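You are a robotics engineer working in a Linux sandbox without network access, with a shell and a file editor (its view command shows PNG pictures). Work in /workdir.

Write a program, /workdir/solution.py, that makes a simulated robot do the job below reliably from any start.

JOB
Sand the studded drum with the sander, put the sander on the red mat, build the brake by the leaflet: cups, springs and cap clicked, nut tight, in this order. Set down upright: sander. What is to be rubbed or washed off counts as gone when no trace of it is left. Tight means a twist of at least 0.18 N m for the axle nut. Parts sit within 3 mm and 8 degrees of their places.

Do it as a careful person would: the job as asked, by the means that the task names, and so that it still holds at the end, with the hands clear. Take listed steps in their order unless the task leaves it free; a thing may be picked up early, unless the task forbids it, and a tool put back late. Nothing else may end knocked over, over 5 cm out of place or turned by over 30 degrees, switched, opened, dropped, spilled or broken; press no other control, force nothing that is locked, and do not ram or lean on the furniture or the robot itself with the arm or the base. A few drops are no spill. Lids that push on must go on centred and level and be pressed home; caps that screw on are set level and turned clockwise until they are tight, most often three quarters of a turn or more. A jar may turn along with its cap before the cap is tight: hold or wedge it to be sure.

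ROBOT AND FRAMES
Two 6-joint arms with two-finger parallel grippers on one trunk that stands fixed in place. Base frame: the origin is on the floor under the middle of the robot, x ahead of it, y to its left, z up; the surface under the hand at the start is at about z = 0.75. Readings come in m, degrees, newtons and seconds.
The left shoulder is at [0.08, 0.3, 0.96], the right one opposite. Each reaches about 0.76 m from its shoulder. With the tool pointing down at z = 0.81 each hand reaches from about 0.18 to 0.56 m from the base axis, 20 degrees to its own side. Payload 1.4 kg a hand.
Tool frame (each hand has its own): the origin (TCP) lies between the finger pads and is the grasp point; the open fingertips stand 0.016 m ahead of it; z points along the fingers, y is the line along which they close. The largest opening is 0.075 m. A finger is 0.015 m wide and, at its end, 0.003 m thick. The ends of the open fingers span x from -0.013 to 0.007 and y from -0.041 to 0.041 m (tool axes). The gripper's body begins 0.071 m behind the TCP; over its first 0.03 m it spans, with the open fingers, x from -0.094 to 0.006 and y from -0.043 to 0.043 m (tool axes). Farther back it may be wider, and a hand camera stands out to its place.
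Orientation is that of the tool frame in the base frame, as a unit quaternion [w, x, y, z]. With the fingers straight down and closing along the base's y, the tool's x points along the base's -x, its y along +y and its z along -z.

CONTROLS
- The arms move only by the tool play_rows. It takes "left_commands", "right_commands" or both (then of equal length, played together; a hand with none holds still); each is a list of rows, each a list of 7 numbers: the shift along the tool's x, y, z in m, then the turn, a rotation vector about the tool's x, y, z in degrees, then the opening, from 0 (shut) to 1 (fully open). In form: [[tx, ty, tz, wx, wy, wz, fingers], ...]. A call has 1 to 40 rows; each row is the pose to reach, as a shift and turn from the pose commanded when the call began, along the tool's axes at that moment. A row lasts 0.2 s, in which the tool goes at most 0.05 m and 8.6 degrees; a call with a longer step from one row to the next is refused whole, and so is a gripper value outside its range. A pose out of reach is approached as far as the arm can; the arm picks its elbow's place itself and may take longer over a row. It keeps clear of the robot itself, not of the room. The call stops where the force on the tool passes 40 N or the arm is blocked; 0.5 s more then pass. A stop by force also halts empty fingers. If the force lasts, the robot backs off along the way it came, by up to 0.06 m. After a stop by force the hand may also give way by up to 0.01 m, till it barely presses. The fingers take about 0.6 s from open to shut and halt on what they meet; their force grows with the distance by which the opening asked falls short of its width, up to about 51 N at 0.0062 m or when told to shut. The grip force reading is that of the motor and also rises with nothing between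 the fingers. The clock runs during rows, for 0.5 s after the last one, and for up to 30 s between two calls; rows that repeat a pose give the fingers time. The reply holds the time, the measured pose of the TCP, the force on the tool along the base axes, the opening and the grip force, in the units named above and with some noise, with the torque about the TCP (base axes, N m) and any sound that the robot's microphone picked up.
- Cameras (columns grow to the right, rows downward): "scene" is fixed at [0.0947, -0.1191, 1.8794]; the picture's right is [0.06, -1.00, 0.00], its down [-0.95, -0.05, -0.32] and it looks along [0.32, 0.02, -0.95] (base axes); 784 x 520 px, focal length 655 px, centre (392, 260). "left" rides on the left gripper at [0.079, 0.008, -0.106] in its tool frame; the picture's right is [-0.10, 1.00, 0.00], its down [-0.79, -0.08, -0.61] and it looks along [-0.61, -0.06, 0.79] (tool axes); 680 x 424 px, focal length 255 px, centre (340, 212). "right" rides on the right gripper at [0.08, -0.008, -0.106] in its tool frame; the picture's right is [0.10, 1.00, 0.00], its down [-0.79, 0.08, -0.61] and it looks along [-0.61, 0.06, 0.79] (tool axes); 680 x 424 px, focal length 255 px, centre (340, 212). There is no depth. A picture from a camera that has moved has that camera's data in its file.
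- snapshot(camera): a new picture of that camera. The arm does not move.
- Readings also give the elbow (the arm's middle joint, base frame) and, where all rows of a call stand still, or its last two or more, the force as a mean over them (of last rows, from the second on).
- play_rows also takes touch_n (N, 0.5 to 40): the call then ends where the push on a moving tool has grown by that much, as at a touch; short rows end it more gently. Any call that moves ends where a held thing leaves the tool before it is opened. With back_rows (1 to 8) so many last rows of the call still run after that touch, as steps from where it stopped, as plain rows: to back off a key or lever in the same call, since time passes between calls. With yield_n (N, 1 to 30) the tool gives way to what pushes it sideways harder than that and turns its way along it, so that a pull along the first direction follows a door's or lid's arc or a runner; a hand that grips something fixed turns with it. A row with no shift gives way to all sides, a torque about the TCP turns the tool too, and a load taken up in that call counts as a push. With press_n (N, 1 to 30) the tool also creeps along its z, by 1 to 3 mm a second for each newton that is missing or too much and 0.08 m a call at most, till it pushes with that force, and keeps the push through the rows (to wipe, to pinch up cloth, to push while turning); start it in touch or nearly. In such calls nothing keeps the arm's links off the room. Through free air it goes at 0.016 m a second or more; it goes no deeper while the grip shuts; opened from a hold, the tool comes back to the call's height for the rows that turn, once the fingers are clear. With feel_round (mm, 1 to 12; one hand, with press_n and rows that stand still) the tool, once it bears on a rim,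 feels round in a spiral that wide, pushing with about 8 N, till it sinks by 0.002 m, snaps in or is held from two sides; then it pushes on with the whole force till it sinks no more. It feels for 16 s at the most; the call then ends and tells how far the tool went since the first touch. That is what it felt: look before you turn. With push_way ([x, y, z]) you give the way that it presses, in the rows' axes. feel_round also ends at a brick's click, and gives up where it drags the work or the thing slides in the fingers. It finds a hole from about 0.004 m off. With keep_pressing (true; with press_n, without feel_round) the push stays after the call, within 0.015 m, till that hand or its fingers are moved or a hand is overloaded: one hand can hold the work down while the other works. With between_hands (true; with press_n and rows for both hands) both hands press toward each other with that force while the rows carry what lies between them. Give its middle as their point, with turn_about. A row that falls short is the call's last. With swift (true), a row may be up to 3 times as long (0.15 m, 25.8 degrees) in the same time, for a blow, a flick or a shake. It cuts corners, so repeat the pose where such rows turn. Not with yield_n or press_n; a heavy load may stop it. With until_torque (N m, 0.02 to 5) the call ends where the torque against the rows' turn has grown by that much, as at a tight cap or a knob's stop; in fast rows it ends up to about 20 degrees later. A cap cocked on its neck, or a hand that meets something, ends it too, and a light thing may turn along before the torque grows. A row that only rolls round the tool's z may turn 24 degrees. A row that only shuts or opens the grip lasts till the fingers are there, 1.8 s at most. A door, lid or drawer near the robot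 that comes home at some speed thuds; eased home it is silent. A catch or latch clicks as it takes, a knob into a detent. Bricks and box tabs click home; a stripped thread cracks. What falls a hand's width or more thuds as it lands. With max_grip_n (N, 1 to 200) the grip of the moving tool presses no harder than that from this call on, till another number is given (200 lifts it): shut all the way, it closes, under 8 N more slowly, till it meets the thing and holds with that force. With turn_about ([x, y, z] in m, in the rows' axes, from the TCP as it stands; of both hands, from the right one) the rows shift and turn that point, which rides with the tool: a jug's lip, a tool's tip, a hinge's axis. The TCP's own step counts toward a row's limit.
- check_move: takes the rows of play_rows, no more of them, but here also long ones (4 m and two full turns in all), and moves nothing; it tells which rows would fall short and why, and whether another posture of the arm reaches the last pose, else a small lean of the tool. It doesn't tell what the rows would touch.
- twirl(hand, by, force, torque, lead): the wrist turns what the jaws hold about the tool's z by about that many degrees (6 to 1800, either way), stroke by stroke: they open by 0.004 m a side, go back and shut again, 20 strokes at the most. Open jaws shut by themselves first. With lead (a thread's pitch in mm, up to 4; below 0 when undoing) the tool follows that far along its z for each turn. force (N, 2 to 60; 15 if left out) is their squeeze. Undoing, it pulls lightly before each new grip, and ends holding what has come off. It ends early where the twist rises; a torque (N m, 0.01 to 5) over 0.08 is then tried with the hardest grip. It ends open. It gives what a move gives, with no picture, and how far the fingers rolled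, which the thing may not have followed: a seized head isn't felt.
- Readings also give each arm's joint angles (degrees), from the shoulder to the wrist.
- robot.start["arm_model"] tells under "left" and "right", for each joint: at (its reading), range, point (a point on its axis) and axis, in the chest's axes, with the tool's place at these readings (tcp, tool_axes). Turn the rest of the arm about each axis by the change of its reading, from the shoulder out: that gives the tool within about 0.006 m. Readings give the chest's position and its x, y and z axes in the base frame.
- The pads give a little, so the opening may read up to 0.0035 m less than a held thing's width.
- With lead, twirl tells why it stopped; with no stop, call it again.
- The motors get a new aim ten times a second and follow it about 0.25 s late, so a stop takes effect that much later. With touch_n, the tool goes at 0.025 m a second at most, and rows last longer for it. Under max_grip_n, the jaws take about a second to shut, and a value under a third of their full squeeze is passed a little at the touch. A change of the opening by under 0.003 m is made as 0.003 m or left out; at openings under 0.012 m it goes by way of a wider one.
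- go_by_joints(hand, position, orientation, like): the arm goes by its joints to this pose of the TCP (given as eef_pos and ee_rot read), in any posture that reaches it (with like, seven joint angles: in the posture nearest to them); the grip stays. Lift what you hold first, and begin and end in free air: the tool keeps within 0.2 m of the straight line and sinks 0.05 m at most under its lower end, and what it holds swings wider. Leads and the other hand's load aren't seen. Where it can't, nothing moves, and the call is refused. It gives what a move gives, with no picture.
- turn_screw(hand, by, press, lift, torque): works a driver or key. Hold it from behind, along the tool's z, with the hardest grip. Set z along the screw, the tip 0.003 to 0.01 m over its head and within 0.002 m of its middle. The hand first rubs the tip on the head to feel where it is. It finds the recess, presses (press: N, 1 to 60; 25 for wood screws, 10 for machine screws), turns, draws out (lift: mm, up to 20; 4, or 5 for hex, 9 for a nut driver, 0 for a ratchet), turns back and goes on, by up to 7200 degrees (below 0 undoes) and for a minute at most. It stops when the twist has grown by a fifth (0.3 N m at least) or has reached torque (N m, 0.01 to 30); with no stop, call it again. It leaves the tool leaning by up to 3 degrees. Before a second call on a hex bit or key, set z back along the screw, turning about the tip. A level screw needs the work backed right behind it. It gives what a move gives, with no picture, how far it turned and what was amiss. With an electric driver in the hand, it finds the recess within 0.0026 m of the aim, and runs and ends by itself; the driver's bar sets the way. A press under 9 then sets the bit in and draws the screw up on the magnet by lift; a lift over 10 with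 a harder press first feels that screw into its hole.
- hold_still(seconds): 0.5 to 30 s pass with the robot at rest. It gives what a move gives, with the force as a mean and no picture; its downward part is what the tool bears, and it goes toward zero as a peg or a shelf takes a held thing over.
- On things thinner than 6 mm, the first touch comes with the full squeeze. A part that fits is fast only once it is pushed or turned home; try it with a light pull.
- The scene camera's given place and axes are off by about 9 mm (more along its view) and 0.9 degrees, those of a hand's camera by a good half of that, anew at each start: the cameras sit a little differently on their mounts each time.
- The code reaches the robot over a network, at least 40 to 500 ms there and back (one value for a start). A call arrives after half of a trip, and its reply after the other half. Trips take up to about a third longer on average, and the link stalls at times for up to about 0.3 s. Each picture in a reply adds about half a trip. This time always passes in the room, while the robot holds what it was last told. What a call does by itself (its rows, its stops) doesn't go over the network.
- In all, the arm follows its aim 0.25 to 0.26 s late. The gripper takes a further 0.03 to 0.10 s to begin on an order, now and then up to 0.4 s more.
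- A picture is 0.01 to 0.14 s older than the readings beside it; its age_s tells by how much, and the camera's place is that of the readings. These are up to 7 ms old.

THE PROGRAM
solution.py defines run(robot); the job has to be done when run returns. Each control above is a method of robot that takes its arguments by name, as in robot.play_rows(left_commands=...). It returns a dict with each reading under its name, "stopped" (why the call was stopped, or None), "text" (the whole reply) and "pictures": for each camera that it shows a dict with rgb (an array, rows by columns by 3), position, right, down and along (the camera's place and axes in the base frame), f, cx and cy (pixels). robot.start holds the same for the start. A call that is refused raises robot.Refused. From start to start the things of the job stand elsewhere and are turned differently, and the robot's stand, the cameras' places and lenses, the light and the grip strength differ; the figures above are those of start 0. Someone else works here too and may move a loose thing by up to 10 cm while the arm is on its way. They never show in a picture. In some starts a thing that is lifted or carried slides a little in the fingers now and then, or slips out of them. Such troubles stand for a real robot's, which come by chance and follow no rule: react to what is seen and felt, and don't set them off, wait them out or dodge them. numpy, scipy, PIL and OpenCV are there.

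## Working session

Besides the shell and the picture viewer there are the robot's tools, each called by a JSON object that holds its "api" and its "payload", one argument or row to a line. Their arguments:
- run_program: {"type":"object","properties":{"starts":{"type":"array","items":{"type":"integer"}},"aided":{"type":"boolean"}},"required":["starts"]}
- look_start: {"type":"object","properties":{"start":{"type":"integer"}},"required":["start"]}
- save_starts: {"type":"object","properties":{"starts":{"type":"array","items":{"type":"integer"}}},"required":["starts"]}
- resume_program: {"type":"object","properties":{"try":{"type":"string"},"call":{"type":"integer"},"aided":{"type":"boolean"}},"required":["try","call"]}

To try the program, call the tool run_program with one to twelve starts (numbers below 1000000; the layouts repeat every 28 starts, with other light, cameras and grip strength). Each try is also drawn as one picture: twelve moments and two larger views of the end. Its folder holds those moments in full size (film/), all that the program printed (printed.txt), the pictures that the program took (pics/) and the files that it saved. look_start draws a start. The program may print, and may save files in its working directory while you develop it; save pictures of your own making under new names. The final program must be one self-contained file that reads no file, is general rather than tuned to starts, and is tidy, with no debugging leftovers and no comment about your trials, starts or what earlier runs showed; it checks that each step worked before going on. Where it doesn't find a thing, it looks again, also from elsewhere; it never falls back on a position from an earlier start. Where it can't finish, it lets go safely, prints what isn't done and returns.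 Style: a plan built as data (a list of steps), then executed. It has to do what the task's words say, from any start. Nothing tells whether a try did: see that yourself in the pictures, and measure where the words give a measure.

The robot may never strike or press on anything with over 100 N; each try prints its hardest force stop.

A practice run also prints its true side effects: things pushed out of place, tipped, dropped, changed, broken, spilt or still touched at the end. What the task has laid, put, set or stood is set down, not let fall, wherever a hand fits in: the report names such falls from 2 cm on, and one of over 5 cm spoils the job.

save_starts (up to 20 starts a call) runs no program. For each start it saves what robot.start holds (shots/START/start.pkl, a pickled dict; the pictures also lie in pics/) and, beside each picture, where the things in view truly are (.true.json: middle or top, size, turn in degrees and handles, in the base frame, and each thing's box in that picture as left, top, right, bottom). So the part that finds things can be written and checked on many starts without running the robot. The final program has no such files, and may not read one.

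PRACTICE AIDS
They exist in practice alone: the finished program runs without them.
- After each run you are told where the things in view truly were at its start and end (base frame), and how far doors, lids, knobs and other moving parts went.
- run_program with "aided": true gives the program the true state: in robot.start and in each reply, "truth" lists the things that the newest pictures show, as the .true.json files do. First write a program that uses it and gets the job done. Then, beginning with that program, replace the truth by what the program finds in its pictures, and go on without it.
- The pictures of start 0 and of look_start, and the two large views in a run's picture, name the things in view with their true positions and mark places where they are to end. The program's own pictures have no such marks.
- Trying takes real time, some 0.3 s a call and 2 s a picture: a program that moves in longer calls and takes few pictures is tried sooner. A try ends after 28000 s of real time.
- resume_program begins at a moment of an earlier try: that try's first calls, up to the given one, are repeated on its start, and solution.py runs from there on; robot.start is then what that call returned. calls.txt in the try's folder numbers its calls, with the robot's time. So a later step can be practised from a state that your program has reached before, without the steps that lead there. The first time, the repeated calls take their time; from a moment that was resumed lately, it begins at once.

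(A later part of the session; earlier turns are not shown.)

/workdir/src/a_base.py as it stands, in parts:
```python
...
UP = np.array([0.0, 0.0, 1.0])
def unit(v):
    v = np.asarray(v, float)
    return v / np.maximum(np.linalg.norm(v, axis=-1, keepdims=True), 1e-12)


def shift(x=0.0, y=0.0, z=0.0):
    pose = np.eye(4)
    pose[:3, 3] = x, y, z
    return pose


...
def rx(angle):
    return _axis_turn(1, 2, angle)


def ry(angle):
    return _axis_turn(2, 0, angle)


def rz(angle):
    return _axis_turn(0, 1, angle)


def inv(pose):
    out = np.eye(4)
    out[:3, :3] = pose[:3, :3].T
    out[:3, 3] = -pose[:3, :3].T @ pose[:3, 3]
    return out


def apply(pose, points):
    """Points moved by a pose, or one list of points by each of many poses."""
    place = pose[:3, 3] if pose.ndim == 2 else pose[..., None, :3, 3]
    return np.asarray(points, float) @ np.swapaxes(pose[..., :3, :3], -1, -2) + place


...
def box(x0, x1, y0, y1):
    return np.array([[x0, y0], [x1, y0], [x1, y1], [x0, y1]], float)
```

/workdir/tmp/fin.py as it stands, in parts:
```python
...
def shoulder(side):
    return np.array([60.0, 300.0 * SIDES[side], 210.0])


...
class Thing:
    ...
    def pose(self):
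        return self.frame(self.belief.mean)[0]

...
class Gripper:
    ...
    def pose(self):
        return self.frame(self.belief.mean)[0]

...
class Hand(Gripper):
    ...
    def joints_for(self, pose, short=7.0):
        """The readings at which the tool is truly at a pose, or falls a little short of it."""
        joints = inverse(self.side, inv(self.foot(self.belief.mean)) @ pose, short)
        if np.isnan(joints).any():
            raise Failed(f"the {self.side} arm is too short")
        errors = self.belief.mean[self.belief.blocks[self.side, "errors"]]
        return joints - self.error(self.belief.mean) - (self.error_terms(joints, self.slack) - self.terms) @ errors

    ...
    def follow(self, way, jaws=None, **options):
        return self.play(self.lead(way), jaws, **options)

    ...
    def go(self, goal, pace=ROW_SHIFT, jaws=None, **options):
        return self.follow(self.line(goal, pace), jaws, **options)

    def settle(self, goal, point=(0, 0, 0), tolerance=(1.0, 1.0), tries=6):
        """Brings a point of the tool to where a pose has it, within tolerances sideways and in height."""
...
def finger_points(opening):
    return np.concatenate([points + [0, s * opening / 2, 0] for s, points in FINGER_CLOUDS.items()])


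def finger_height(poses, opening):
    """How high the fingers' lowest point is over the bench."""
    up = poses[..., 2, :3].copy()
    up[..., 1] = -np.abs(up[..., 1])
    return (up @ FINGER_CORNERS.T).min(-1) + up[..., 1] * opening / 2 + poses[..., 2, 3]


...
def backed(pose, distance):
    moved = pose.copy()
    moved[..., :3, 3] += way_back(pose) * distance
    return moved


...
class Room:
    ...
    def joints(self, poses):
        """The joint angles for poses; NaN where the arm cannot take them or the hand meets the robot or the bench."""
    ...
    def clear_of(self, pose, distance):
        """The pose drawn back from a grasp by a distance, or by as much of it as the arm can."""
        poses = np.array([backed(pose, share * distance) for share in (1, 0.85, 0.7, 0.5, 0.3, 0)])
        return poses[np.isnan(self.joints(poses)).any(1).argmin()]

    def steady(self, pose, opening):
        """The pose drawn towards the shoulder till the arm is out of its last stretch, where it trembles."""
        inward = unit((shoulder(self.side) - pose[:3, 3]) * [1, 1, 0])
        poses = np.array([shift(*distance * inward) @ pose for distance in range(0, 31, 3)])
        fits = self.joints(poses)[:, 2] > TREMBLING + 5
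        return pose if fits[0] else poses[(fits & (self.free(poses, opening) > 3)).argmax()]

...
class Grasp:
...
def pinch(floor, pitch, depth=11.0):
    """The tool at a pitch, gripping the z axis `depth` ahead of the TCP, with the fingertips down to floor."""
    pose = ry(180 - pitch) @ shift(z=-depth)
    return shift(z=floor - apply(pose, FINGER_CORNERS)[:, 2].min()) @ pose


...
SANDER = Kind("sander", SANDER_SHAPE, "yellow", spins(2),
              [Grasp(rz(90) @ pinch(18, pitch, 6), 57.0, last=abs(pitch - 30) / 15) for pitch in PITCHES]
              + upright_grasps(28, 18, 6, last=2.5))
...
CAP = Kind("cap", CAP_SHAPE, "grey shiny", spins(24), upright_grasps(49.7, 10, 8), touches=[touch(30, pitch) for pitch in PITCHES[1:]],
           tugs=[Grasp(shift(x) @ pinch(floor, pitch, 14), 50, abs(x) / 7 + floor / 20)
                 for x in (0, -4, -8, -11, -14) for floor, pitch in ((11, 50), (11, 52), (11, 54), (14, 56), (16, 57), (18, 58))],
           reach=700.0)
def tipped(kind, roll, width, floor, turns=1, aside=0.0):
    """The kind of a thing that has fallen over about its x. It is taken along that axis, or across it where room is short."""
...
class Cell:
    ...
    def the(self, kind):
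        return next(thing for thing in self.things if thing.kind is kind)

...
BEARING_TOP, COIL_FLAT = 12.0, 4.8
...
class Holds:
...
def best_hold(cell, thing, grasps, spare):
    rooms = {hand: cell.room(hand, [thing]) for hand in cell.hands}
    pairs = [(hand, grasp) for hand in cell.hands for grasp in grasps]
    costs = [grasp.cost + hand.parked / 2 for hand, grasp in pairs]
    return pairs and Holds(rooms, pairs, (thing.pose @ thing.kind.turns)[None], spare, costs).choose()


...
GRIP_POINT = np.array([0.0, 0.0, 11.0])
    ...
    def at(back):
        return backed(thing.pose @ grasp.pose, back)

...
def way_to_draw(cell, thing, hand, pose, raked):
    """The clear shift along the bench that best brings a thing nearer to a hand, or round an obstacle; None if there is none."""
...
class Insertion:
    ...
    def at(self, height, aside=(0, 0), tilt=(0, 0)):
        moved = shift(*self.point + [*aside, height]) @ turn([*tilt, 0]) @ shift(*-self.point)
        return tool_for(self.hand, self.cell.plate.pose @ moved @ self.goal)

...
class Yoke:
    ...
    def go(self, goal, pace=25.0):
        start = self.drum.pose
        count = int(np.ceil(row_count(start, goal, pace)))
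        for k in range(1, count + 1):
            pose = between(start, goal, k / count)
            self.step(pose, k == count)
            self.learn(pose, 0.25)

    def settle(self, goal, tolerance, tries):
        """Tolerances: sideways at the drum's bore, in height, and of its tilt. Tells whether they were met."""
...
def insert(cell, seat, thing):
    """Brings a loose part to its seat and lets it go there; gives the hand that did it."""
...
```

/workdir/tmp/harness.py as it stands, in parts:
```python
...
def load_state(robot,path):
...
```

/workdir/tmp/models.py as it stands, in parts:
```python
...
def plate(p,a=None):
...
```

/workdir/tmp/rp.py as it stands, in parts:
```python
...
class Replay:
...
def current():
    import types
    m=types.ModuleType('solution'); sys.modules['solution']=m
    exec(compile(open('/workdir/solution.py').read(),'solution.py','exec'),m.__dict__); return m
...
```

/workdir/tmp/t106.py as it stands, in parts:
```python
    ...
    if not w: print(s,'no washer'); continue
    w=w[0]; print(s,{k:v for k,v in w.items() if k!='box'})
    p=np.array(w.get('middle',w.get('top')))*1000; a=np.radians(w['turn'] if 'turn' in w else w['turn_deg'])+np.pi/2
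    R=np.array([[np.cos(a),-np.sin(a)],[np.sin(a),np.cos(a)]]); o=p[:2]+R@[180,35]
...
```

View /workdir/tmp/m1.png

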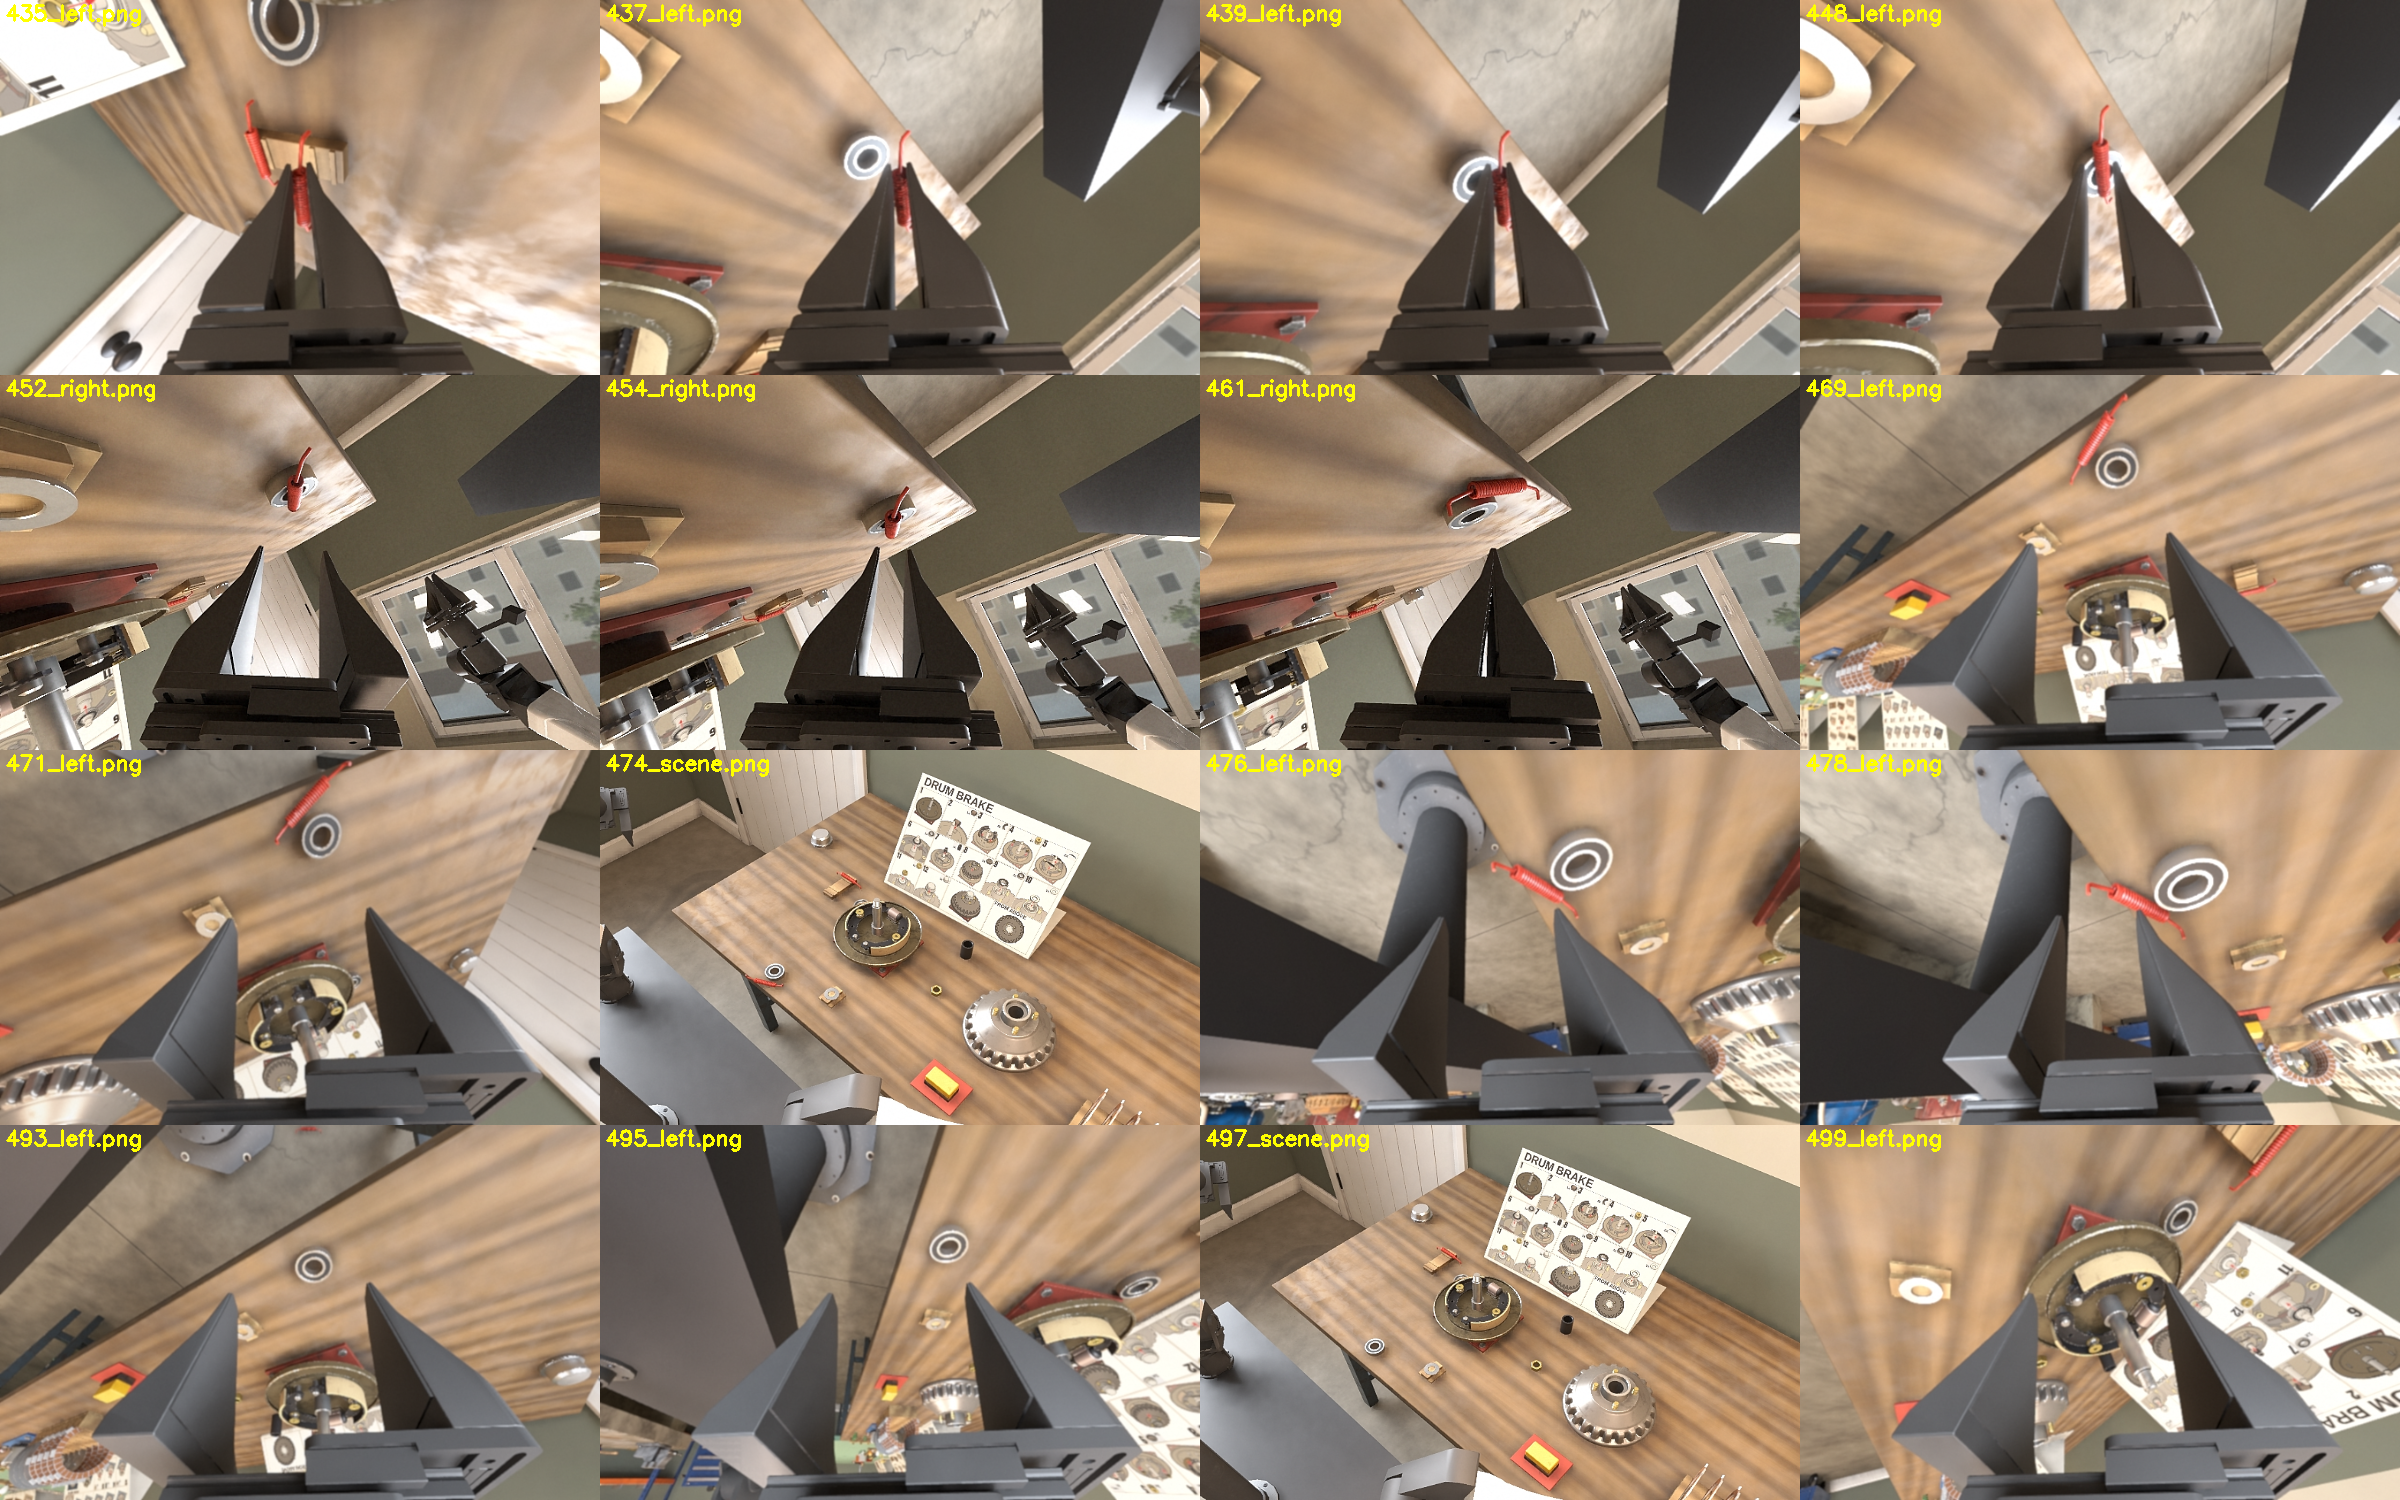

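```bash
cd /workdir; sed -i "s/w.get('middle',w.get('top'))/w['centre']/; s/w\['turn'\] if 'turn' in w else w\['turn_deg'\]/w['yaw']/; s/print(s,{k:v for k,v in w.items() if k!='box'})/pass/" tmp/t106.py; python tmp/t106.py
```

```text
(no output)
```

View /workdir/tmp/m1.png

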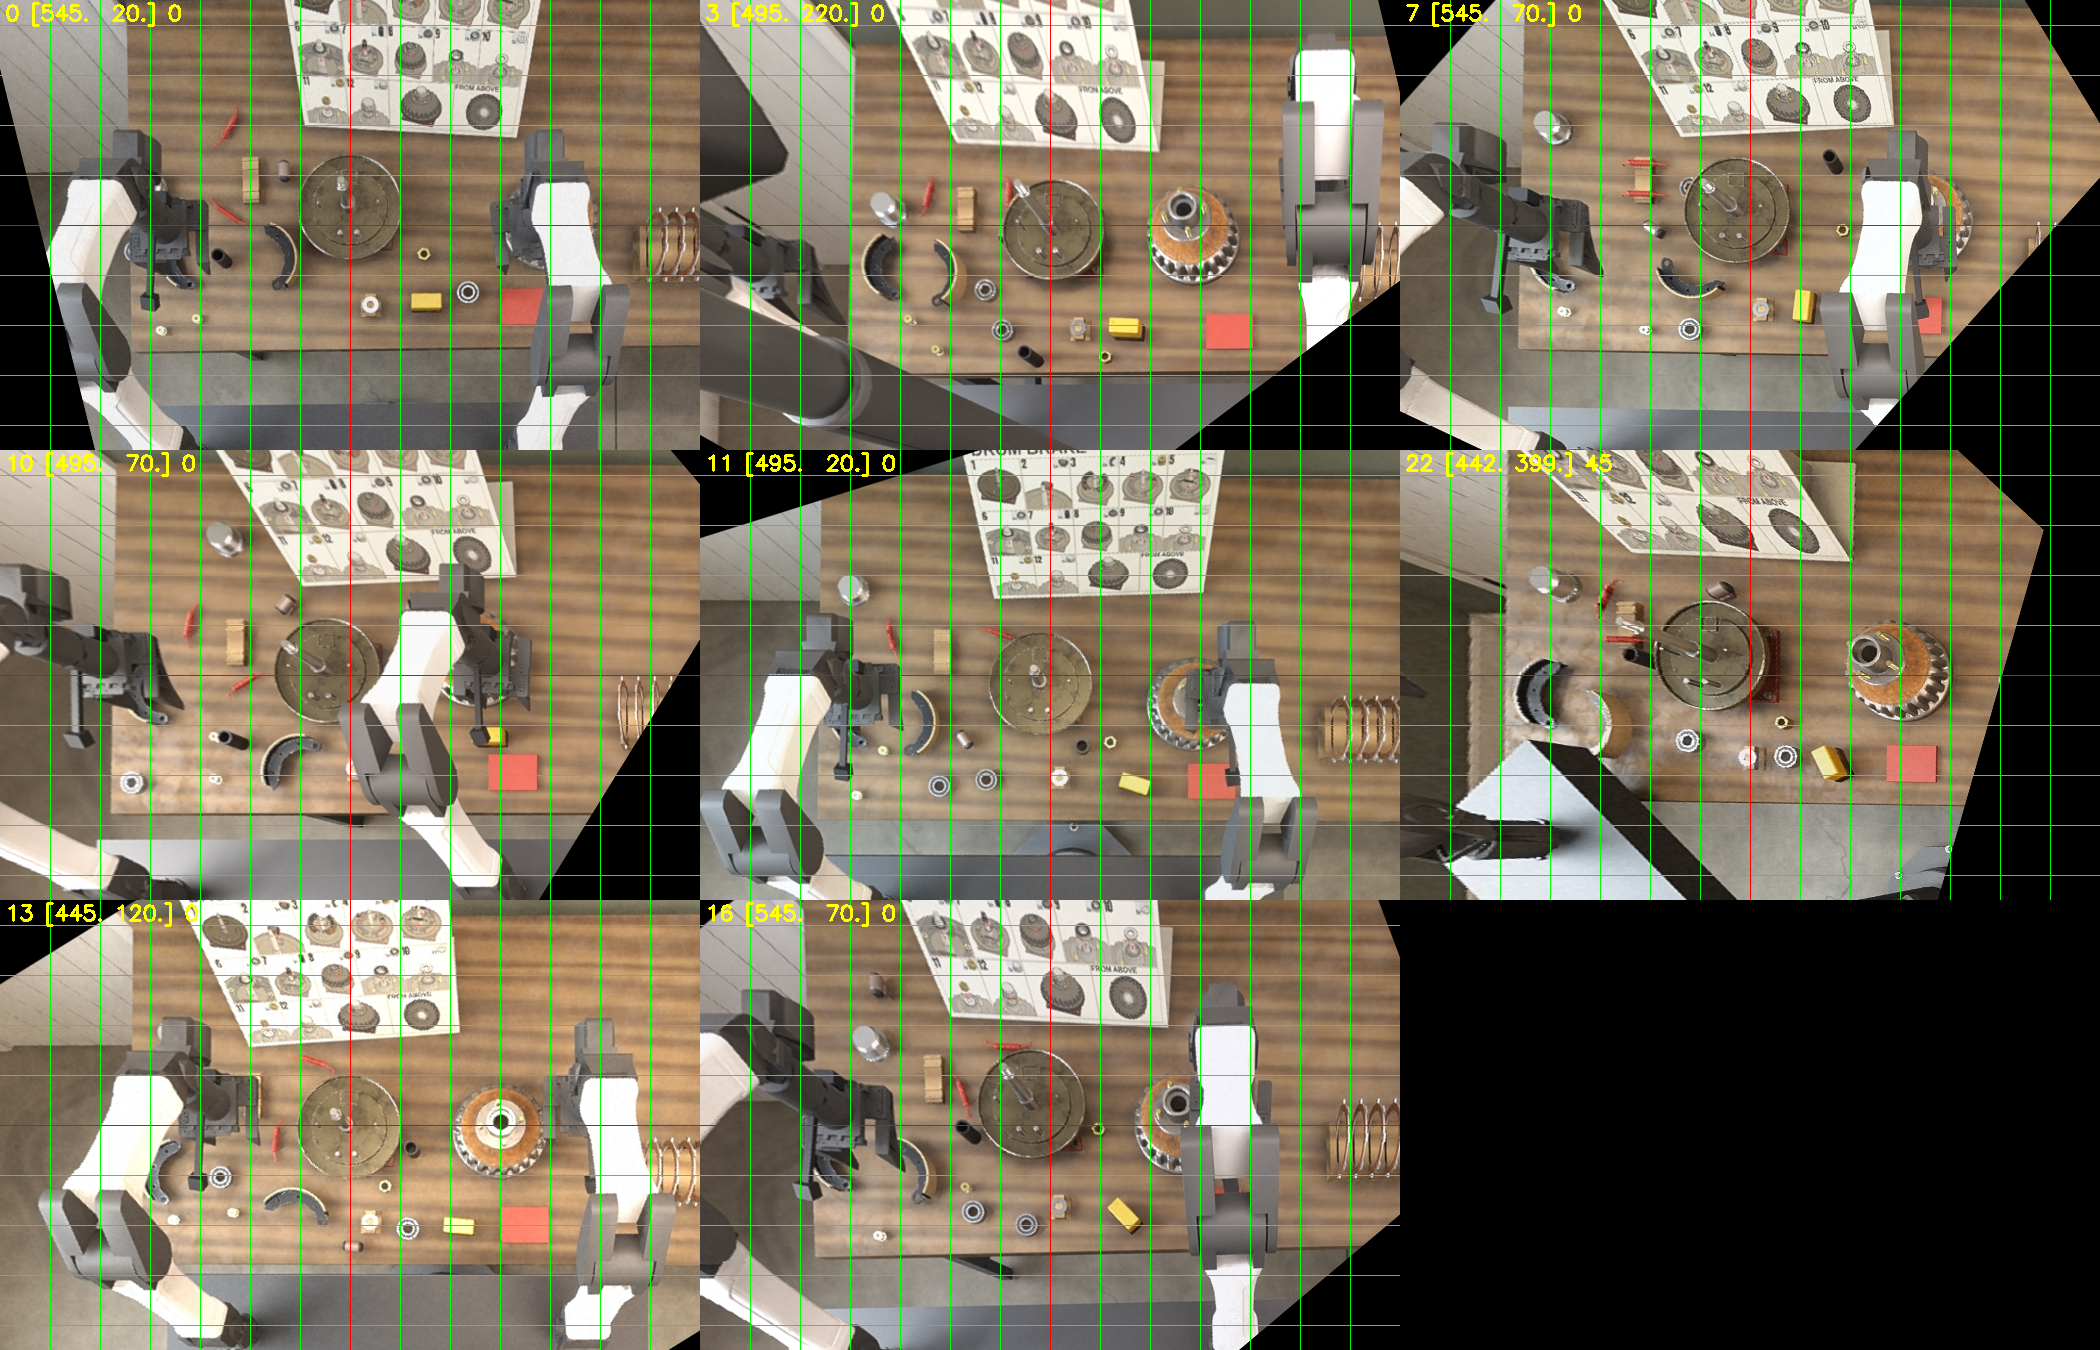

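```bash
cd /workdir; cp -r src tmp/src_094; cat tmp/e; tmp/e <<'E'
sub('i_kinds','''    roll: float = 0.0   # how far the jaws roll the thing about its x as they shut
''','''    roll: float = 0.0   # how far the jaws roll the thing about its x as they shut
    bears: float = 0.0  # how hard the fingers bear down on a thing that they rake along
''')
sub('i_kinds','''CYLINDER_TUGS =''','''CAP_TUGS = [Grasp(shift(x) @ pinch(floor, pitch, 14), 50, abs(x) / 4 + floor / 20) for x in (0, -4) for floor, pitch in ((11, 50), (11, 54))]
CAP_RAKES = [Grasp(shift(20.5, 0, 32.5) @ ry(180 - pitch) @ shift(-4.3) @ rz(roll) @ shift(3, 0, -7), 0, pitch / 20 - 2.5, bears=4.0)
             for pitch in range(50, 69, 3) for roll in (90, -90)]   # the flat of the shut fingers, over its far edge
CYLINDER_TUGS =''')
cut('i_kinds','''           tugs=[Grasp(shift(x) @ pinch(floor, pitch, 14), 50, abs(x) / 7''','''def tipped(''','''           tugs=CAP_TUGS + CAP_RAKES, reach=690.0)


''')
sub('i_kinds','''    waist: float = np.inf       # beyond this, along its x, it is dark
''','''    waist: float = np.inf       # beyond this, along its x, it is dark
    righting: float = 70.0      # how far it is turned back about its x if it has tipped over
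''')
sub('i_kinds','''                faint=kind.faint, nearby=nearby, waist=kind.waist)''','''                faint=kind.faint, nearby=nearby, waist=kind.waist, righting=kind.righting)''')
sub('i_kinds','''reach=690.0)''','''reach=690.0, righting=77.0)''')
sub('i_kinds','''tipped(SANDER, 180, 60, 10, 2))''','''tipped(SANDER, 180, 60, 10, 2),
          tipped(CAP, 104.4, 59, 21, aside=9), tipped(CAP, 180, 59, 17, 24))''')
sub('l_moves','''    leaning = shift(z=-apply(rx(-70), thing.kind.points)[:, 2].min()) @ rx(-70)''','''    leaning = rx(-thing.kind.righting)
    leaning = shift(z=-apply(leaning, thing.kind.points)[:, 2].min()) @ leaning''')
sub('l_moves','''        return backed(thing.pose @ grasp.pose, back)
''','''        return shift(z=back) @ thing.pose @ grasp.pose if grasp.bears else backed(thing.pose @ grasp.pose, back)
''')
sub('l_moves','''room.clear_of(room.steady(at(50), wide) @ inv(at(50)) @ at(0), 50), wide)''','''room.steady(at(50), wide) if grasp.bears
                else room.clear_of(room.steady(at(50), wide) @ inv(at(50)) @ at(0), 50), wide)''')
sub('l_moves','''    """The clear shift along the bench that best brings a thing nearer to a hand, or round an obstacle; None if there is none."""
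    room, inward = cell.room(hand, [thing]), unit((shoulder(hand.side) - thing.pose[:3, 3]) * [1, 1, 0])
''','''    """The clear shift that best brings a thing nearer to a hand, round an obstacle or off the bench's brink; None if there is none."""
    def remoteness(shifts):
        places = thing.pose[:3, 3] + shifts
        return np.linalg.norm((places - shoulder(hand.side))[..., :2], axis=-1) + 4 * brink(cell, places)

    room, inward = cell.room(hand, [thing]), unit(remoteness(np.zeros(3)) - remoteness(np.diag([1, 1, 0])))
''')
sub('l_moves','''ways @ inward + 3 * gaps, -np.inf)''','''remoteness(start) - remoteness(start + ways) + 3 * gaps, -np.inf)''')
sub('l_moves','''        hand.push = -2 * UP * (finger_height(hand.pose, hand.opening) < 3)
        hand.go(shift(*way) @ hand.pose, 6)
''','''        hand.bears, hand.push = GRIP_POINT, -UP * (grasp.bears or 2 * (finger_height(hand.pose, hand.opening) < 3))
        if grasp.bears:
            hand.follow([hand.joints_for(shift(z=-3) @ hand.pose)] * 2)
        hand.go(shift(*way) @ hand.pose, 6)
''')
sub('k_route','''BEARING_TOP, COIL_FLAT''','''SAFE_BENCH = box(-210, 330, -480, 385)   # well within its edges
BEARING_TOP, COIL_FLAT''')
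sub('k_route','''def open_places(''','''def brink(cell, places):
    """How far places are out on the bench's brink."""
    plan = apply(inv(cell.plate.pose), places)[..., :2]
    return np.linalg.norm(plan - plan.clip(SAFE_BENCH[0], SAFE_BENCH[2]), axis=-1)


def open_places(''')
sub('k_route','''spots += [(pose, 0.3) for pose in poses''','''spots += [(pose, 0.3 + brink(cell, pose[:3, 3]) / 15) for pose in poses''')
E
grep -n "def apply" -A8 src/a_base.py; grep -n "def unit" -A4 src/a_base.py; grep -n "def box" -A4 src/*.py; tmp/b -1 083_start122 1153
cat > tmp/t107.py <<'E'
import sys; sys.path.insert(0,'tmp')
import rp,numpy as np
np.set_printoptions(precision=1,suppress=True,linewidth=200)
m=rp.current(); robot=rp.Replay([],0,0); m._DBG['robot']=robot; m._DBG['log']=sys.stdout
cell=m.load_state(robot,'/workdir/runs/083_start122/state_1153.pkl')
cap=cell.the(m.CAP); print(cap.pose[:3,3]); B=cap.base.copy()
for dx,dy in ((-40,0),(-15,0),(0,0),(10,0),(20,0),(30,0),(40,0),(-20,165),(-500,0)):
    cap.base=m.shift(dx,dy)@B
    hold=m.best_hold(cell,cap,cap.kind.tugs,12)
    if hold:
        h,g,s=hold; R=cell.room(h,[cap]); P=m.apply(m.inv(s)@s@g.pose,m.finger_points(g.width))
        print(dx,dy,g.width,R.joints(s@g.pose),R.joints(m.shift(z=50)@s@g.pose),m.way_to_draw(cell,cap,h,s@g.pose,not g.width),'gap %.1f'%m.cKDTree(cap.kind.points).query(P)[0].min())
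E
python tmp/t107.py
```

```text
#!/bin/bash
cd /workdir; export OMP_NUM_THREADS=1; (echo "import sys; sys.path.insert(0,'/workdir/tmp')"; echo "from ed import *"; cat) | python -
65:def apply(pose, points):
66-    """Points moved by a pose, or one list of points by each of many poses."""
67-    place = pose[:3, 3] if pose.ndim == 2 else pose[..., None, :3, 3]
68-    return np.asarray(points, float) @ np.swapaxes(pose[..., :3, :3], -1, -2) + place
69-
70-
71-def step_pose(step):
72-    """The pose made of a shift (first three numbers) and a rotation vector (last three)."""
73-    pose = turn(step[3:])
20:def unit(v):
21-    v = np.asarray(v, float)
22-    return v / np.maximum(np.linalg.norm(v, axis=-1, keepdims=True), 1e-12)
23-
24-
src/a_base.py:127:def box(x0, x1, y0, y1):
src/a_base.py-128-    return np.array([[x0, y0], [x1, y0], [x1, y1], [x0, y1]], float)
src/a_base.py-129-
!! ATTR belief sum 383
[769.9  290.06  -0.09]
[0] choose 0.8 left 124.0
-40 0 0 [-2.39 75.03 53.2  -4.31 89.22 89.3 ] [-2.38 68.73 54.01  1.17 89.23 89.31] [-54.99   0.77   0.  ] gap 2.2
[0] choose 1.5 left 115.0
-15 0 0 [  2.25  80.26  50.35 -15.23  79.75 -95.01] [  2.27  72.89  53.48 -10.98  79.76 -95.  ] [-54.99   0.75   0.  ] gap 2.3
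[0] choose 2.3 left 112.0
0 0 0 [  2.12  85.9   41.21 -14.75  79.38 -94.51] [  2.13  77.8   46.11 -11.55  79.39 -94.51] [-55.     0.73   0.  ] gap 2.3
[0] choose 5.5 left 112.0
10 0 0 [  2.08  91.43  29.5   -8.58  79.34 -94.53] [  2.1   82.24  36.85  -6.74  79.35 -94.52] [-55.     0.72   0.  ] gap 2.3
[0] choose inf left 130.0
[0] choose inf left 130.0
[0] choose inf left 130.0
[0] choose 2.0 left 112.0
-20 165 0 [-10.57  84.3   44.62 -16.75  81.51 -93.6 ] [-10.56  76.36  49.1  -13.29  81.52 -93.59] [-52.67 -15.85   0.  ] gap 2.3
[0] choose 0.6 left 130.0
-500 0 0 [-15.67  40.04 116.79  53.27  48.2  -41.07] [-15.65  31.71 115.7   62.67  48.19 -41.05] [19.69 34.82  0.  ] gap 2.1
```

{"api": "resume_program", "payload": {
  "try": "083_start122",
  "call": 1153,
  "aided": true
}}

```text
start 122: the program ran to its end; ended at 2402 s after 91 calls; force stops 0; side effects: none; picture: runs/095_start122/film.png
truly, at the start (base frame, m): sander middle [0.375, -0.229, 0.768], turned -90.0 degrees; studded drum middle [0.531, -0.201, 0.798], turned 92.0 degrees; red mat top [0.31, -0.27, 0.755], turned -90.0 degrees; wheel cylinder middle [0.637, 0.17, 0.763], turned -38.0 degrees; relined shoe middle [0.46, 0.442, 0.764], turned 104.0 degrees; wheel bearing middle [0.288, 0.468, 0.756], turned -126.0 degrees; relined shoe middle [0.332, 0.164, 0.764], turned 49.0 degrees; wheel bearing middle [0.287, -0.043, 0.756], turned 63.0 degrees; spacer tube middle [0.368, 0.263, 0.772], turned -107.0 degrees; axle washer middle [0.315, 0.035, 0.763], turned -90.0 degrees; hold-down cup middle [0.379, 0.309, 0.756], turned 110.0 degrees; hold-down cup middle [0.296, 0.309, 0.756], turned -95.0 degrees; return spring middle [0.484, 0.254, 0.754], turned 122.0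 degrees; return spring middle [0.601, 0.361, 0.754], turned 169.0 degrees; axle nut middle [0.38, -0.063, 0.756], turned 116.0 degrees; dust cap middle [0.769, 0.292, 0.765], turned -95.0 degrees
truly, at the end (base frame, m): sander middle [0.306, -0.273, 0.773], turned -61.0 degrees; studded drum middle [0.495, 0.07, 0.841], turned 142.0 degrees; red mat top [0.31, -0.27, 0.755], turned -90.0 degrees; dust cap middle [0.495, 0.07, 0.898], turned -109.0 degrees; cork-lined disc middle [0.405, -0.59, 0.819], turned 0.0 degrees; cork-lined disc middle [0.405, -0.56, 0.819], turned 0.0 degrees; cork-lined disc middle [0.405, -0.62, 0.819], turned 0.0 degrees; cork-lined disc middle [0.405, -0.53, 0.819], turned 0.0 degrees; steel disc middle [0.405, -0.65, 0.818], turned 90.0 degrees; cork-lined disc middle [0.405, -0.5, 0.819], turned 0.0 degrees; steel disc middle [0.405, -0.68, 0.818], turned 90.0 degrees; steel disc middle [0.405, -0.71, 0.818], turned 90.0 degrees; steel disc middle [0.405, -0.74, 0.818], turned -90.0 degrees
click the cap on: the cap was out of reach and has been drawn nearer
click the cap on: the cap was out of reach and has been drawn nearer
```

```bash
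cd /workdir; cat tmp/lg; tmp/lg 095_122 0 99999 "" 190 | head -70
```

```text
#!/bin/bash
# tmp/lg run_start from to [grep] [width]
cd /workdir; awk -v a=$2 -v b=$3 '{match($0,/^\[[0-9]+\]/); n=substr($0,2,RLENGTH-2)+0} n>=a && n<=b' runs/${1%_*}_start${1#*_}/log.txt | grep -v '   T' | grep -E "${4:-.}" | sed -E 's/\.0,/,/g; s/\.0\]/]/g; s/  */ /g; s/\[ /[/g; s/\. / /g; s/, /,/g; s/wheel //g' | cut -c1-${5:-150}
[0] resumed 1153 0.002
[0] STEP 17 click the cap on t 2225.2 cpu 1.9
[0] choose 2.3 left 112.0
[1] moved l 19 0.2 3.4
[2] look l cap:0.68/175 f0.67 s1.8 
[4] look l cap:0.66/171 f0.53 s7.4 BAD
[4] look l cap:0.68/173 f0.53 s1.6 
[15] took cap left off [-0.3 -4 0.1 0.1 0.1 0 ] opening 0.0 [-2.4 0 1.2]
[15] tug [-55 0.7 0 ] 0
[19] FAILED click the cap on the cap was out of reach and has been drawn nearer fit:3170 insert:3112 fetch:1891 tug:1798
[24] moved l 23 0.5 1.5
[25] look l drum:0.00/0 f0.81 s0.3 
[26] moved l 12 0.4 3.9
[27] look l drum:0.57/85 f0.79 s2.2 
[28] moved l 23 0.4 2.4
[29] look s drum:0.56/303 f0.56 s0.8 
[29] again 0 cap False 1.78 [767.3 290.8 14.9]
[29] choose 2.6 left 112.0
[30] moved l 31 0.6 5.2
[31] look l cap:0.67/173 f0.81 s1.5 
[33] look l cap:0.61/170 f0.56 s5.1 BAD
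[33] look l cap:0.61/170 f0.56 s1.8 
[36] took cap left off [-1.2 1 -0.8 0 -0.1 0 ] opening 0.0 [-2.2 -0.3 1.2]
[36] tug [-55 0.7 0 ] 0
[40] FAILED click the cap on the cap was out of reach and has been drawn nearer fit:3170 insert:3112 fetch:1891 tug:1798
[44] moved l 15 0.4 3.9
[45] look l drum:0.00/0 f0.81 s0.3 
[46] moved l 12 0.3 0.9
[47] look l drum:0.53/92 f0.78 s1.3 
[48] moved l 23 0.7 4.5
[49] look s drum:0.55/304 f0.55 s0.7 
[49] again 0 cap False 1.81 [723.8 292.4 14.9]
[49] route cap 0.5 3 l10@[724 292 0]:0.4 l10@[500 69 133]:0.1
[50] moved l 28 1.6 4.6
[51] look l cap:0.70/167 f0.81 s1.6 
[53] look l cap:0.38/153 f0.81 s1.7 
[57] took cap left off [0.5 -0.3 -1.3 0.1 0.2 -0 ] opening 48.9 [-0.2 0.4 0.1]
[59] slip? cap 0.65 0.65 [1 0.1 -0.4 -0.1 0.5 -0 ] [1.3 0.1 -0.5 -0.1 0.6 -0 ]
[59] look l cap:0.65/170 f0.81 s1.2 
[59] route cap 0.1 1 l1@[728 292 37]:0.0 l1@[500 69 133]:0.1
[60] moved l 23 0.7 2.2
[61] slip? cap 0.67 0.67 [1.2 0.1 -0.3 0.3 0 -0 ] [1.3 0.1 -0.2 0.3 -0 0 ]
[61] look l drum:0.59/249 cap:0.67/171 f0.80 s1.0 
[66] slip? cap 0.64 0.65 [1.3 0.1 -0.2 0.3 0.1 -0 ] [1.5 0.1 -0.2 0.2 0 0 ]
[66] look l drum:0.67/132 cap:0.65/170 f0.79 s1.5 
[71] sink [0 0.] 3.0 [-0.2 0.4 2.3] [-0.4 -0.1 0.4] [-0.9 -0.1 3.5] T[495,70,149]/-108/1 
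[72] sink [0 0.] 3.0 [-0.1 0 2.3] [-0.3 -0.3 0.1] [-0.6 1.1 6 ] T[495,70,149]/-109/0 
[75] sink [1 -1.] 3.0 [3.4 -1.8 7.3] [-0.2 -1 0.2] [-2 1.4 6.5] T[499,68,154]/-109/1 
[81] sink [-1.5 1 ] 3.0 [-0.7 0.4 2.1] [-0.1 -0.3 -0.1] [0.1 0.6 4.5] T[495,70,149]/-109/0 
[82] sink [-1.5 1 ] 3.0 [0.3 0.5 2.1] [-0.2 -0.4 0 ] [-0.7 0.3 5.2] T[495,70,149]/-109/0 
[83] bear 14 [-5.2 1.8 4 ] [0.4 0.3 -0.6]
[84] bear 20 [0.1 -0.5 2.5] [0.1 -0 -0.2]
[85] HEARD snap
[85] bear 25 [-4.4 2.9 1.9] [-0 -0.3 -1.5]
[90] look l drum:0.70/123 cap:0.43/165 f0.80 s1.4 
[90] saved before 18 1243
[91] moved l 29 1.1 4.3
[91] END ok
```

```bash
cd /workdir; python tmp/t101.py 095_start122 4 19 left 2>&1 | cut -c1-200; python tmp/t101.py 095_start122 34 40 left 2>&1 | cut -c1-200; cat tmp/t101.py
```

```text
4    snap       [801.9 292.5  46.9] [  1.2  84.   39.3  -6.3  77.9 -96.7] 0.13
5 play_r 2235.8 2 [805.9 296.   45.6] [  1.4  86.5  34.3  -3.9  79.9 -95.8] [1.9 0.1 0.5]  []
6 play_r 2236.8 1 [805.5 291.7  43.8] [  1.7  86.4  35.1  -5.   80.  -95.9] [ 0.3  0.6 -1.4]  []
7 play_r 2237.9 1 [805.1 295.   43.8] [  1.4  86.3  35.5  -5.3  79.8 -96. ] [ 0.  -1.1 -0.6]  []
8 play_r 2239.8 5 [809.5 295.6  30.3] [  1.4  91.5  28.7  -4.7  79.9 -96. ] [ 2.3 -0.1 -0.2]  []
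9 play_r 2240.9 1 [806.  295.6  25.6] [  1.4  90.2  32.   -6.2  79.8 -95.9] [ 5.5 -1.1 -3.4]  []
10 play_r 2242.0 1 [803.2 296.4  21.7] [  1.3  89.6  33.5  -6.3  79.9 -96.1] [ 0.7 -0.7 -0.9]  []
11 play_r 2243.1 1 [805.  298.1  20. ] [  1.2  91.5  29.4  -3.5  79.8 -96.2] [-1.2  0.2  1.5]  []
12 play_r 2244.1 1 [804.5 298.8  18.5] [  1.1  91.2  30.8  -5.1  79.8 -96.2] [-5.6  0.9 -0.3]  []
13 play_r 2245.3 1 [805.  298.1  25.8] [  1.2  89.7  32.8  -6.2  79.8 -96.2] [ 2.9 -1.2 -2.5]  []
14 play_r 2246.4 1 [806.4 296.   26.5] [  1.3  90.4  31.   -5.   79.5 -96. ] [-3.9 -0.8  1.7]  []
15 play_r 2247.4 1 [806.4 296.1  26.6] [  1.3  90.4  31.   -5.   79.5 -96. ] [-2.4  0.   1.2]  []
16 play_r 2249.4 3 [806.  295.5  11.8] [  1.4  94.2  26.3  -3.7  79.6 -95.8] [ 4.9 -0.5 -1.9] stopped in row 3 (left hand): the arm was blocked (hand on something outside); the commanded pose is now t
17 play_r 2253.7 17 [741.5 294.8  11.4] [  1.6  72.6  71.4 -25.3  80.  -95.2] [1.8 0.  2.4]  []
18 play_r 2255.1 2 [735.1 294.9   7.4] [  1.7  71.6  72.9 -24.1  80.4 -94.7] [ 1.9 -0.4 -3.2]  []
19 play_r 2256.6 3 [735.3 294.2  32.7] [  1.8  67.6  74.5 -21.7  80.5 -94.3] [ 3.7  0.1 -1.6]  []
34 play_r 2293.2 1 [799.  292.8  39.7] [  0.   84.1  40.1  -7.  102.5  93.2] [ 2.9 -0.6  0.1]  []
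35 play_r 2294.9 4 [800.5 293.2  19.7] [ -0.1  88.4  35.8  -7.2 102.3  93.2] [-2.3 -0.5  0.6]  []
36 play_r 2296.0 1 [800.5 293.3  19.7] [ -0.1  88.4  35.8  -7.2 102.3  93.2] [-2.2 -0.3  1.2]  []
37 play_r 2297.5 3 [799.3 293.6  13.5] [ -0.1  89.3  35.   -6.7 102.2  93.1] [-5.8 -0.7  6.3]  []
38 play_r 2301.0 13 [743.7 292.6  14.9] [  0.   72.7  71.5 -27.1 102.2  92.9] [ 3.4 -0.3  2.9]  []
39 play_r 2302.3 2 [745.5 292.7  16.2] [ -0.1  72.9  71.1 -27.4 102.1  92.9] [-0.1 -0.6 -0.8]  []
40 play_r 2303.8 3 [746.2 293.1  34.6] [ -0.2  70.1  72.2 -25.6 101.8  92.6] [ 4.5 -0.5 -2.4]  []
import sys; sys.path.insert(0,'/workdir/tmp')
import os; os.chdir('/workdir')
from tools import *
import rp
S=rp.current()
np.set_printoptions(precision=1,suppress=True,linewidth=200)
run,a,b=sys.argv[1],int(sys.argv[2]),int(sys.argv[3]); side=sys.argv[4] if len(sys.argv)>4 else 'left'
n=0
for name,kw,r in calls(run):
    if name in('view','overlay'): continue
    if name=='start': 
        mount=S.inv(S.read_pose(r,side))@S.Picture(unpack(r['pictures'][side]) if 'png' in r['pictures'][side] else r['pictures'][side]).told; continue
    n+=1
    if a<=n<=b:
        if name=='snapshot':
            if kw['camera']!=side: continue
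            p=S.Picture(unpack(r['pictures'][side])).told@S.inv(mount)
            print(n,'   snap      ',p[:3,3],S.inverse(side,p),r['pictures'][side]['age_s'])
        else: print(n,name[:6],r['clock'],len(kw.get(side+'_commands',[])),S.read_pose(r,side)[:3,3],np.delete(r[side+'_joint angles'],2),np.array(r[side+'_ft_force']),r['stopped'] or '',[k for k in r if 'reach' in k])
    if n>b: break
```

```bash
cd /workdir; tmp/e <<'E'
cut('i_kinds','''CAP_RAKES =''','''CYLINDER_TUGS =''','''CAP_RAKES = [Grasp(shift(x, 0, height) @ ry(180 - pitch) @ rz(roll) @ shift(1, 0, -16), 0, cost + pitch / 20 - 2.5, bears=4.5)
             for x, height, cost in ((29, 34, 5.0), (15, 36, 5.7), (0, 36, 1.5))   # the flat of the shut fingers, on its top
             for pitch in range(50, 69, 3) for roll in (90, -90)]
''')
sub('l_moves','''    if hand.settle(at(0), GRIP_POINT, (1.8, 1.2)) > 5:''','''    if hand.settle(at(0), GRIP_POINT, (4, 3) if grasp.bears else (1.8, 1.2)) > 5:''')
sub('l_moves','''shift(z=-3) @ hand.pose)] * 2)''','''shift(z=-4) @ hand.pose)] * 2)''')
E
tmp/b -1 083_start122 1153; python tmp/t107.py
```

```text
!! ATTR belief sum 383
[769.9  290.06  -0.09]
[0] choose 1.3 left 126.0
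-40 0 50 [-1.38 73.58 49.29  4.02 77.98 -9.09] [-1.37 68.36 48.06 10.47 77.99 -9.08] [-51.41  19.54   0.  ] gap 0.4
[0] choose 2.2 left 127.0
-15 0 0 [-2.53 73.63 52.2   1.08 89.14 89.18] [-2.52 67.88 51.93  7.1  89.15 89.18] [-54.99   0.75   0.  ] gap 3.6
[0] choose 2.6 left 121.0
0 0 0 [-2.49 76.71 51.21 -7.02 89.1  89.29] [-2.48 70.22 52.49 -1.8  89.11 89.3 ] [-55.     0.73   0.  ] gap 3.5
[0] choose 2.9 left 118.0
10 0 0 [  1.83  78.02  51.24 -10.8   79.66 -95.74] [  1.85  71.16  53.27  -5.98  79.67 -95.74] [-55.     0.72   0.  ] gap 3.5
[0] choose 3.2 left 115.0
20 0 0 [  1.71  81.31  47.23 -13.11  79.26 -95.24] [  1.73  73.99  50.34  -8.9   79.27 -95.24] [-55.     0.71   0.  ] gap 3.4
[0] choose 3.7 left 112.0
30 0 0 [  1.6   85.26  41.84 -14.71  78.9  -94.71] [  1.62  77.31  46.42 -11.34  78.91 -94.71] [-55.    0.7   0. ] gap 3.4
[0] choose 6.5 left 112.0
40 0 0 [  1.58  90.59  30.56  -8.76  78.88 -94.72] [  1.59  81.7   37.29  -6.59  78.89 -94.72] [-55.     0.69   0.  ] gap 3.4
[0] choose 2.4 left 124.0
-20 165 0 [-15.17  75.55  50.8   -2.47  91.05  90.56] [-15.16  69.45  51.3    3.13  91.06  90.57] [-52.67 -15.85   0.  ] gap 3.6
[0] choose 1.4 right 126.0
-500 0 50 [ 65.09  61.27  75.26  -7.43  68.46 -15.43] [ 65.    55.27  74.36  -0.5   68.4  -15.49] [ 31.79 -44.88   0.  ] gap 0.4
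```

{"api": "resume_program", "payload": {
  "try": "083_start122",
  "call": 1153,
  "aided": true
}}

```text
start 122: the program ran to its end; ended at 2839 s after 280 calls; force stops 0; side effects: none; picture: runs/096_start122/film.png
truly, at the start (base frame, m): sander middle [0.375, -0.229, 0.768], turned -90.0 degrees; studded drum middle [0.531, -0.201, 0.798], turned 92.0 degrees; red mat top [0.31, -0.27, 0.755], turned -90.0 degrees; wheel cylinder middle [0.637, 0.17, 0.763], turned -38.0 degrees; relined shoe middle [0.46, 0.442, 0.764], turned 104.0 degrees; wheel bearing middle [0.288, 0.468, 0.756], turned -126.0 degrees; relined shoe middle [0.332, 0.164, 0.764], turned 49.0 degrees; wheel bearing middle [0.287, -0.043, 0.756], turned 63.0 degrees; spacer tube middle [0.368, 0.263, 0.772], turned -107.0 degrees; axle washer middle [0.315, 0.035, 0.763], turned -90.0 degrees; hold-down cup middle [0.379, 0.309, 0.756], turned 110.0 degrees; hold-down cup middle [0.296, 0.309, 0.756], turned -95.0 degrees; return spring middle [0.484, 0.254, 0.754], turned 122.0 degrees; return spring middle [0.601, 0.361, 0.754], turned 169.0 degrees; axle nut middle [0.38, -0.063, 0.756], turned 116.0 degrees; dust cap middle [0.769, 0.292, 0.765], turned -95.0 degrees
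truly, at the end (base frame, m): sander middle [0.306, -0.273, 0.773], turned -61.0 degrees; studded drum middle [0.495, 0.07, 0.841], turned 142.0 degrees; red mat top [0.31, -0.27, 0.755], turned -90.0 degrees; wheel bearing middle [0.495, 0.07, 0.883], turned 142.0 degrees; axle washer middle [0.496, 0.07, 0.89], turned -83.0 degrees; axle nut middle [0.495, 0.07, 0.898], turned 91.0 degrees; dust cap middle [0.754, 0.284, 0.765], turned -91.0 degrees; cork-lined disc middle [0.405, -0.59, 0.819], turned 0.0 degrees; cork-lined disc middle [0.405, -0.56, 0.819], turned 0.0 degrees; cork-lined disc middle [0.405, -0.62, 0.819], turned 0.0 degrees; cork-lined disc middle [0.405, -0.53, 0.819], turned 0.0 degrees; steel disc middle [0.405, -0.65, 0.818], turned 90.0 degrees; cork-lined disc middle [0.405, -0.5, 0.819], turned 0.0 degrees; steel disc middle [0.405, -0.68, 0.818], turned 90.0 degrees; steel disc middle [0.405, -0.71, 0.818], turned 90.0 degrees; steel disc middle [0.405, -0.74, 0.818], turned -90.0 degrees
truly, parts that move: light switch rocker turns from -7 (shut) to 7 (open) degrees: 7 at the start, 7 to 7 on the way, 7 at the end
click the cap on: the cap was out of reach and has been drawn nearer
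click the cap on: the cap was out of reach and has been drawn nearer
click the cap on: the cap was out of reach and has been drawn nearer
click the cap on: the cap was out of reach and has been drawn nearer
click the cap on: the cap was out of reach and has been drawn nearer
click the cap on: the cap was out of reach and has been drawn nearer
click the cap on: the cap was out of reach and has been drawn nearer
click the cap on: the cap was out of reach and has been drawn nearer
click the cap on: the cap was out of reach and has been drawn nearer
click the cap on: the cap was out of reach and has been drawn nearer
click the cap on: the cap was out of reach and has been drawn nearer
click the cap on: the cap was out of reach and has been drawn nearer
click the cap on: the cap was out of reach and has been drawn nearer
click the cap on: the cap was out of reach and has been drawn nearer
```

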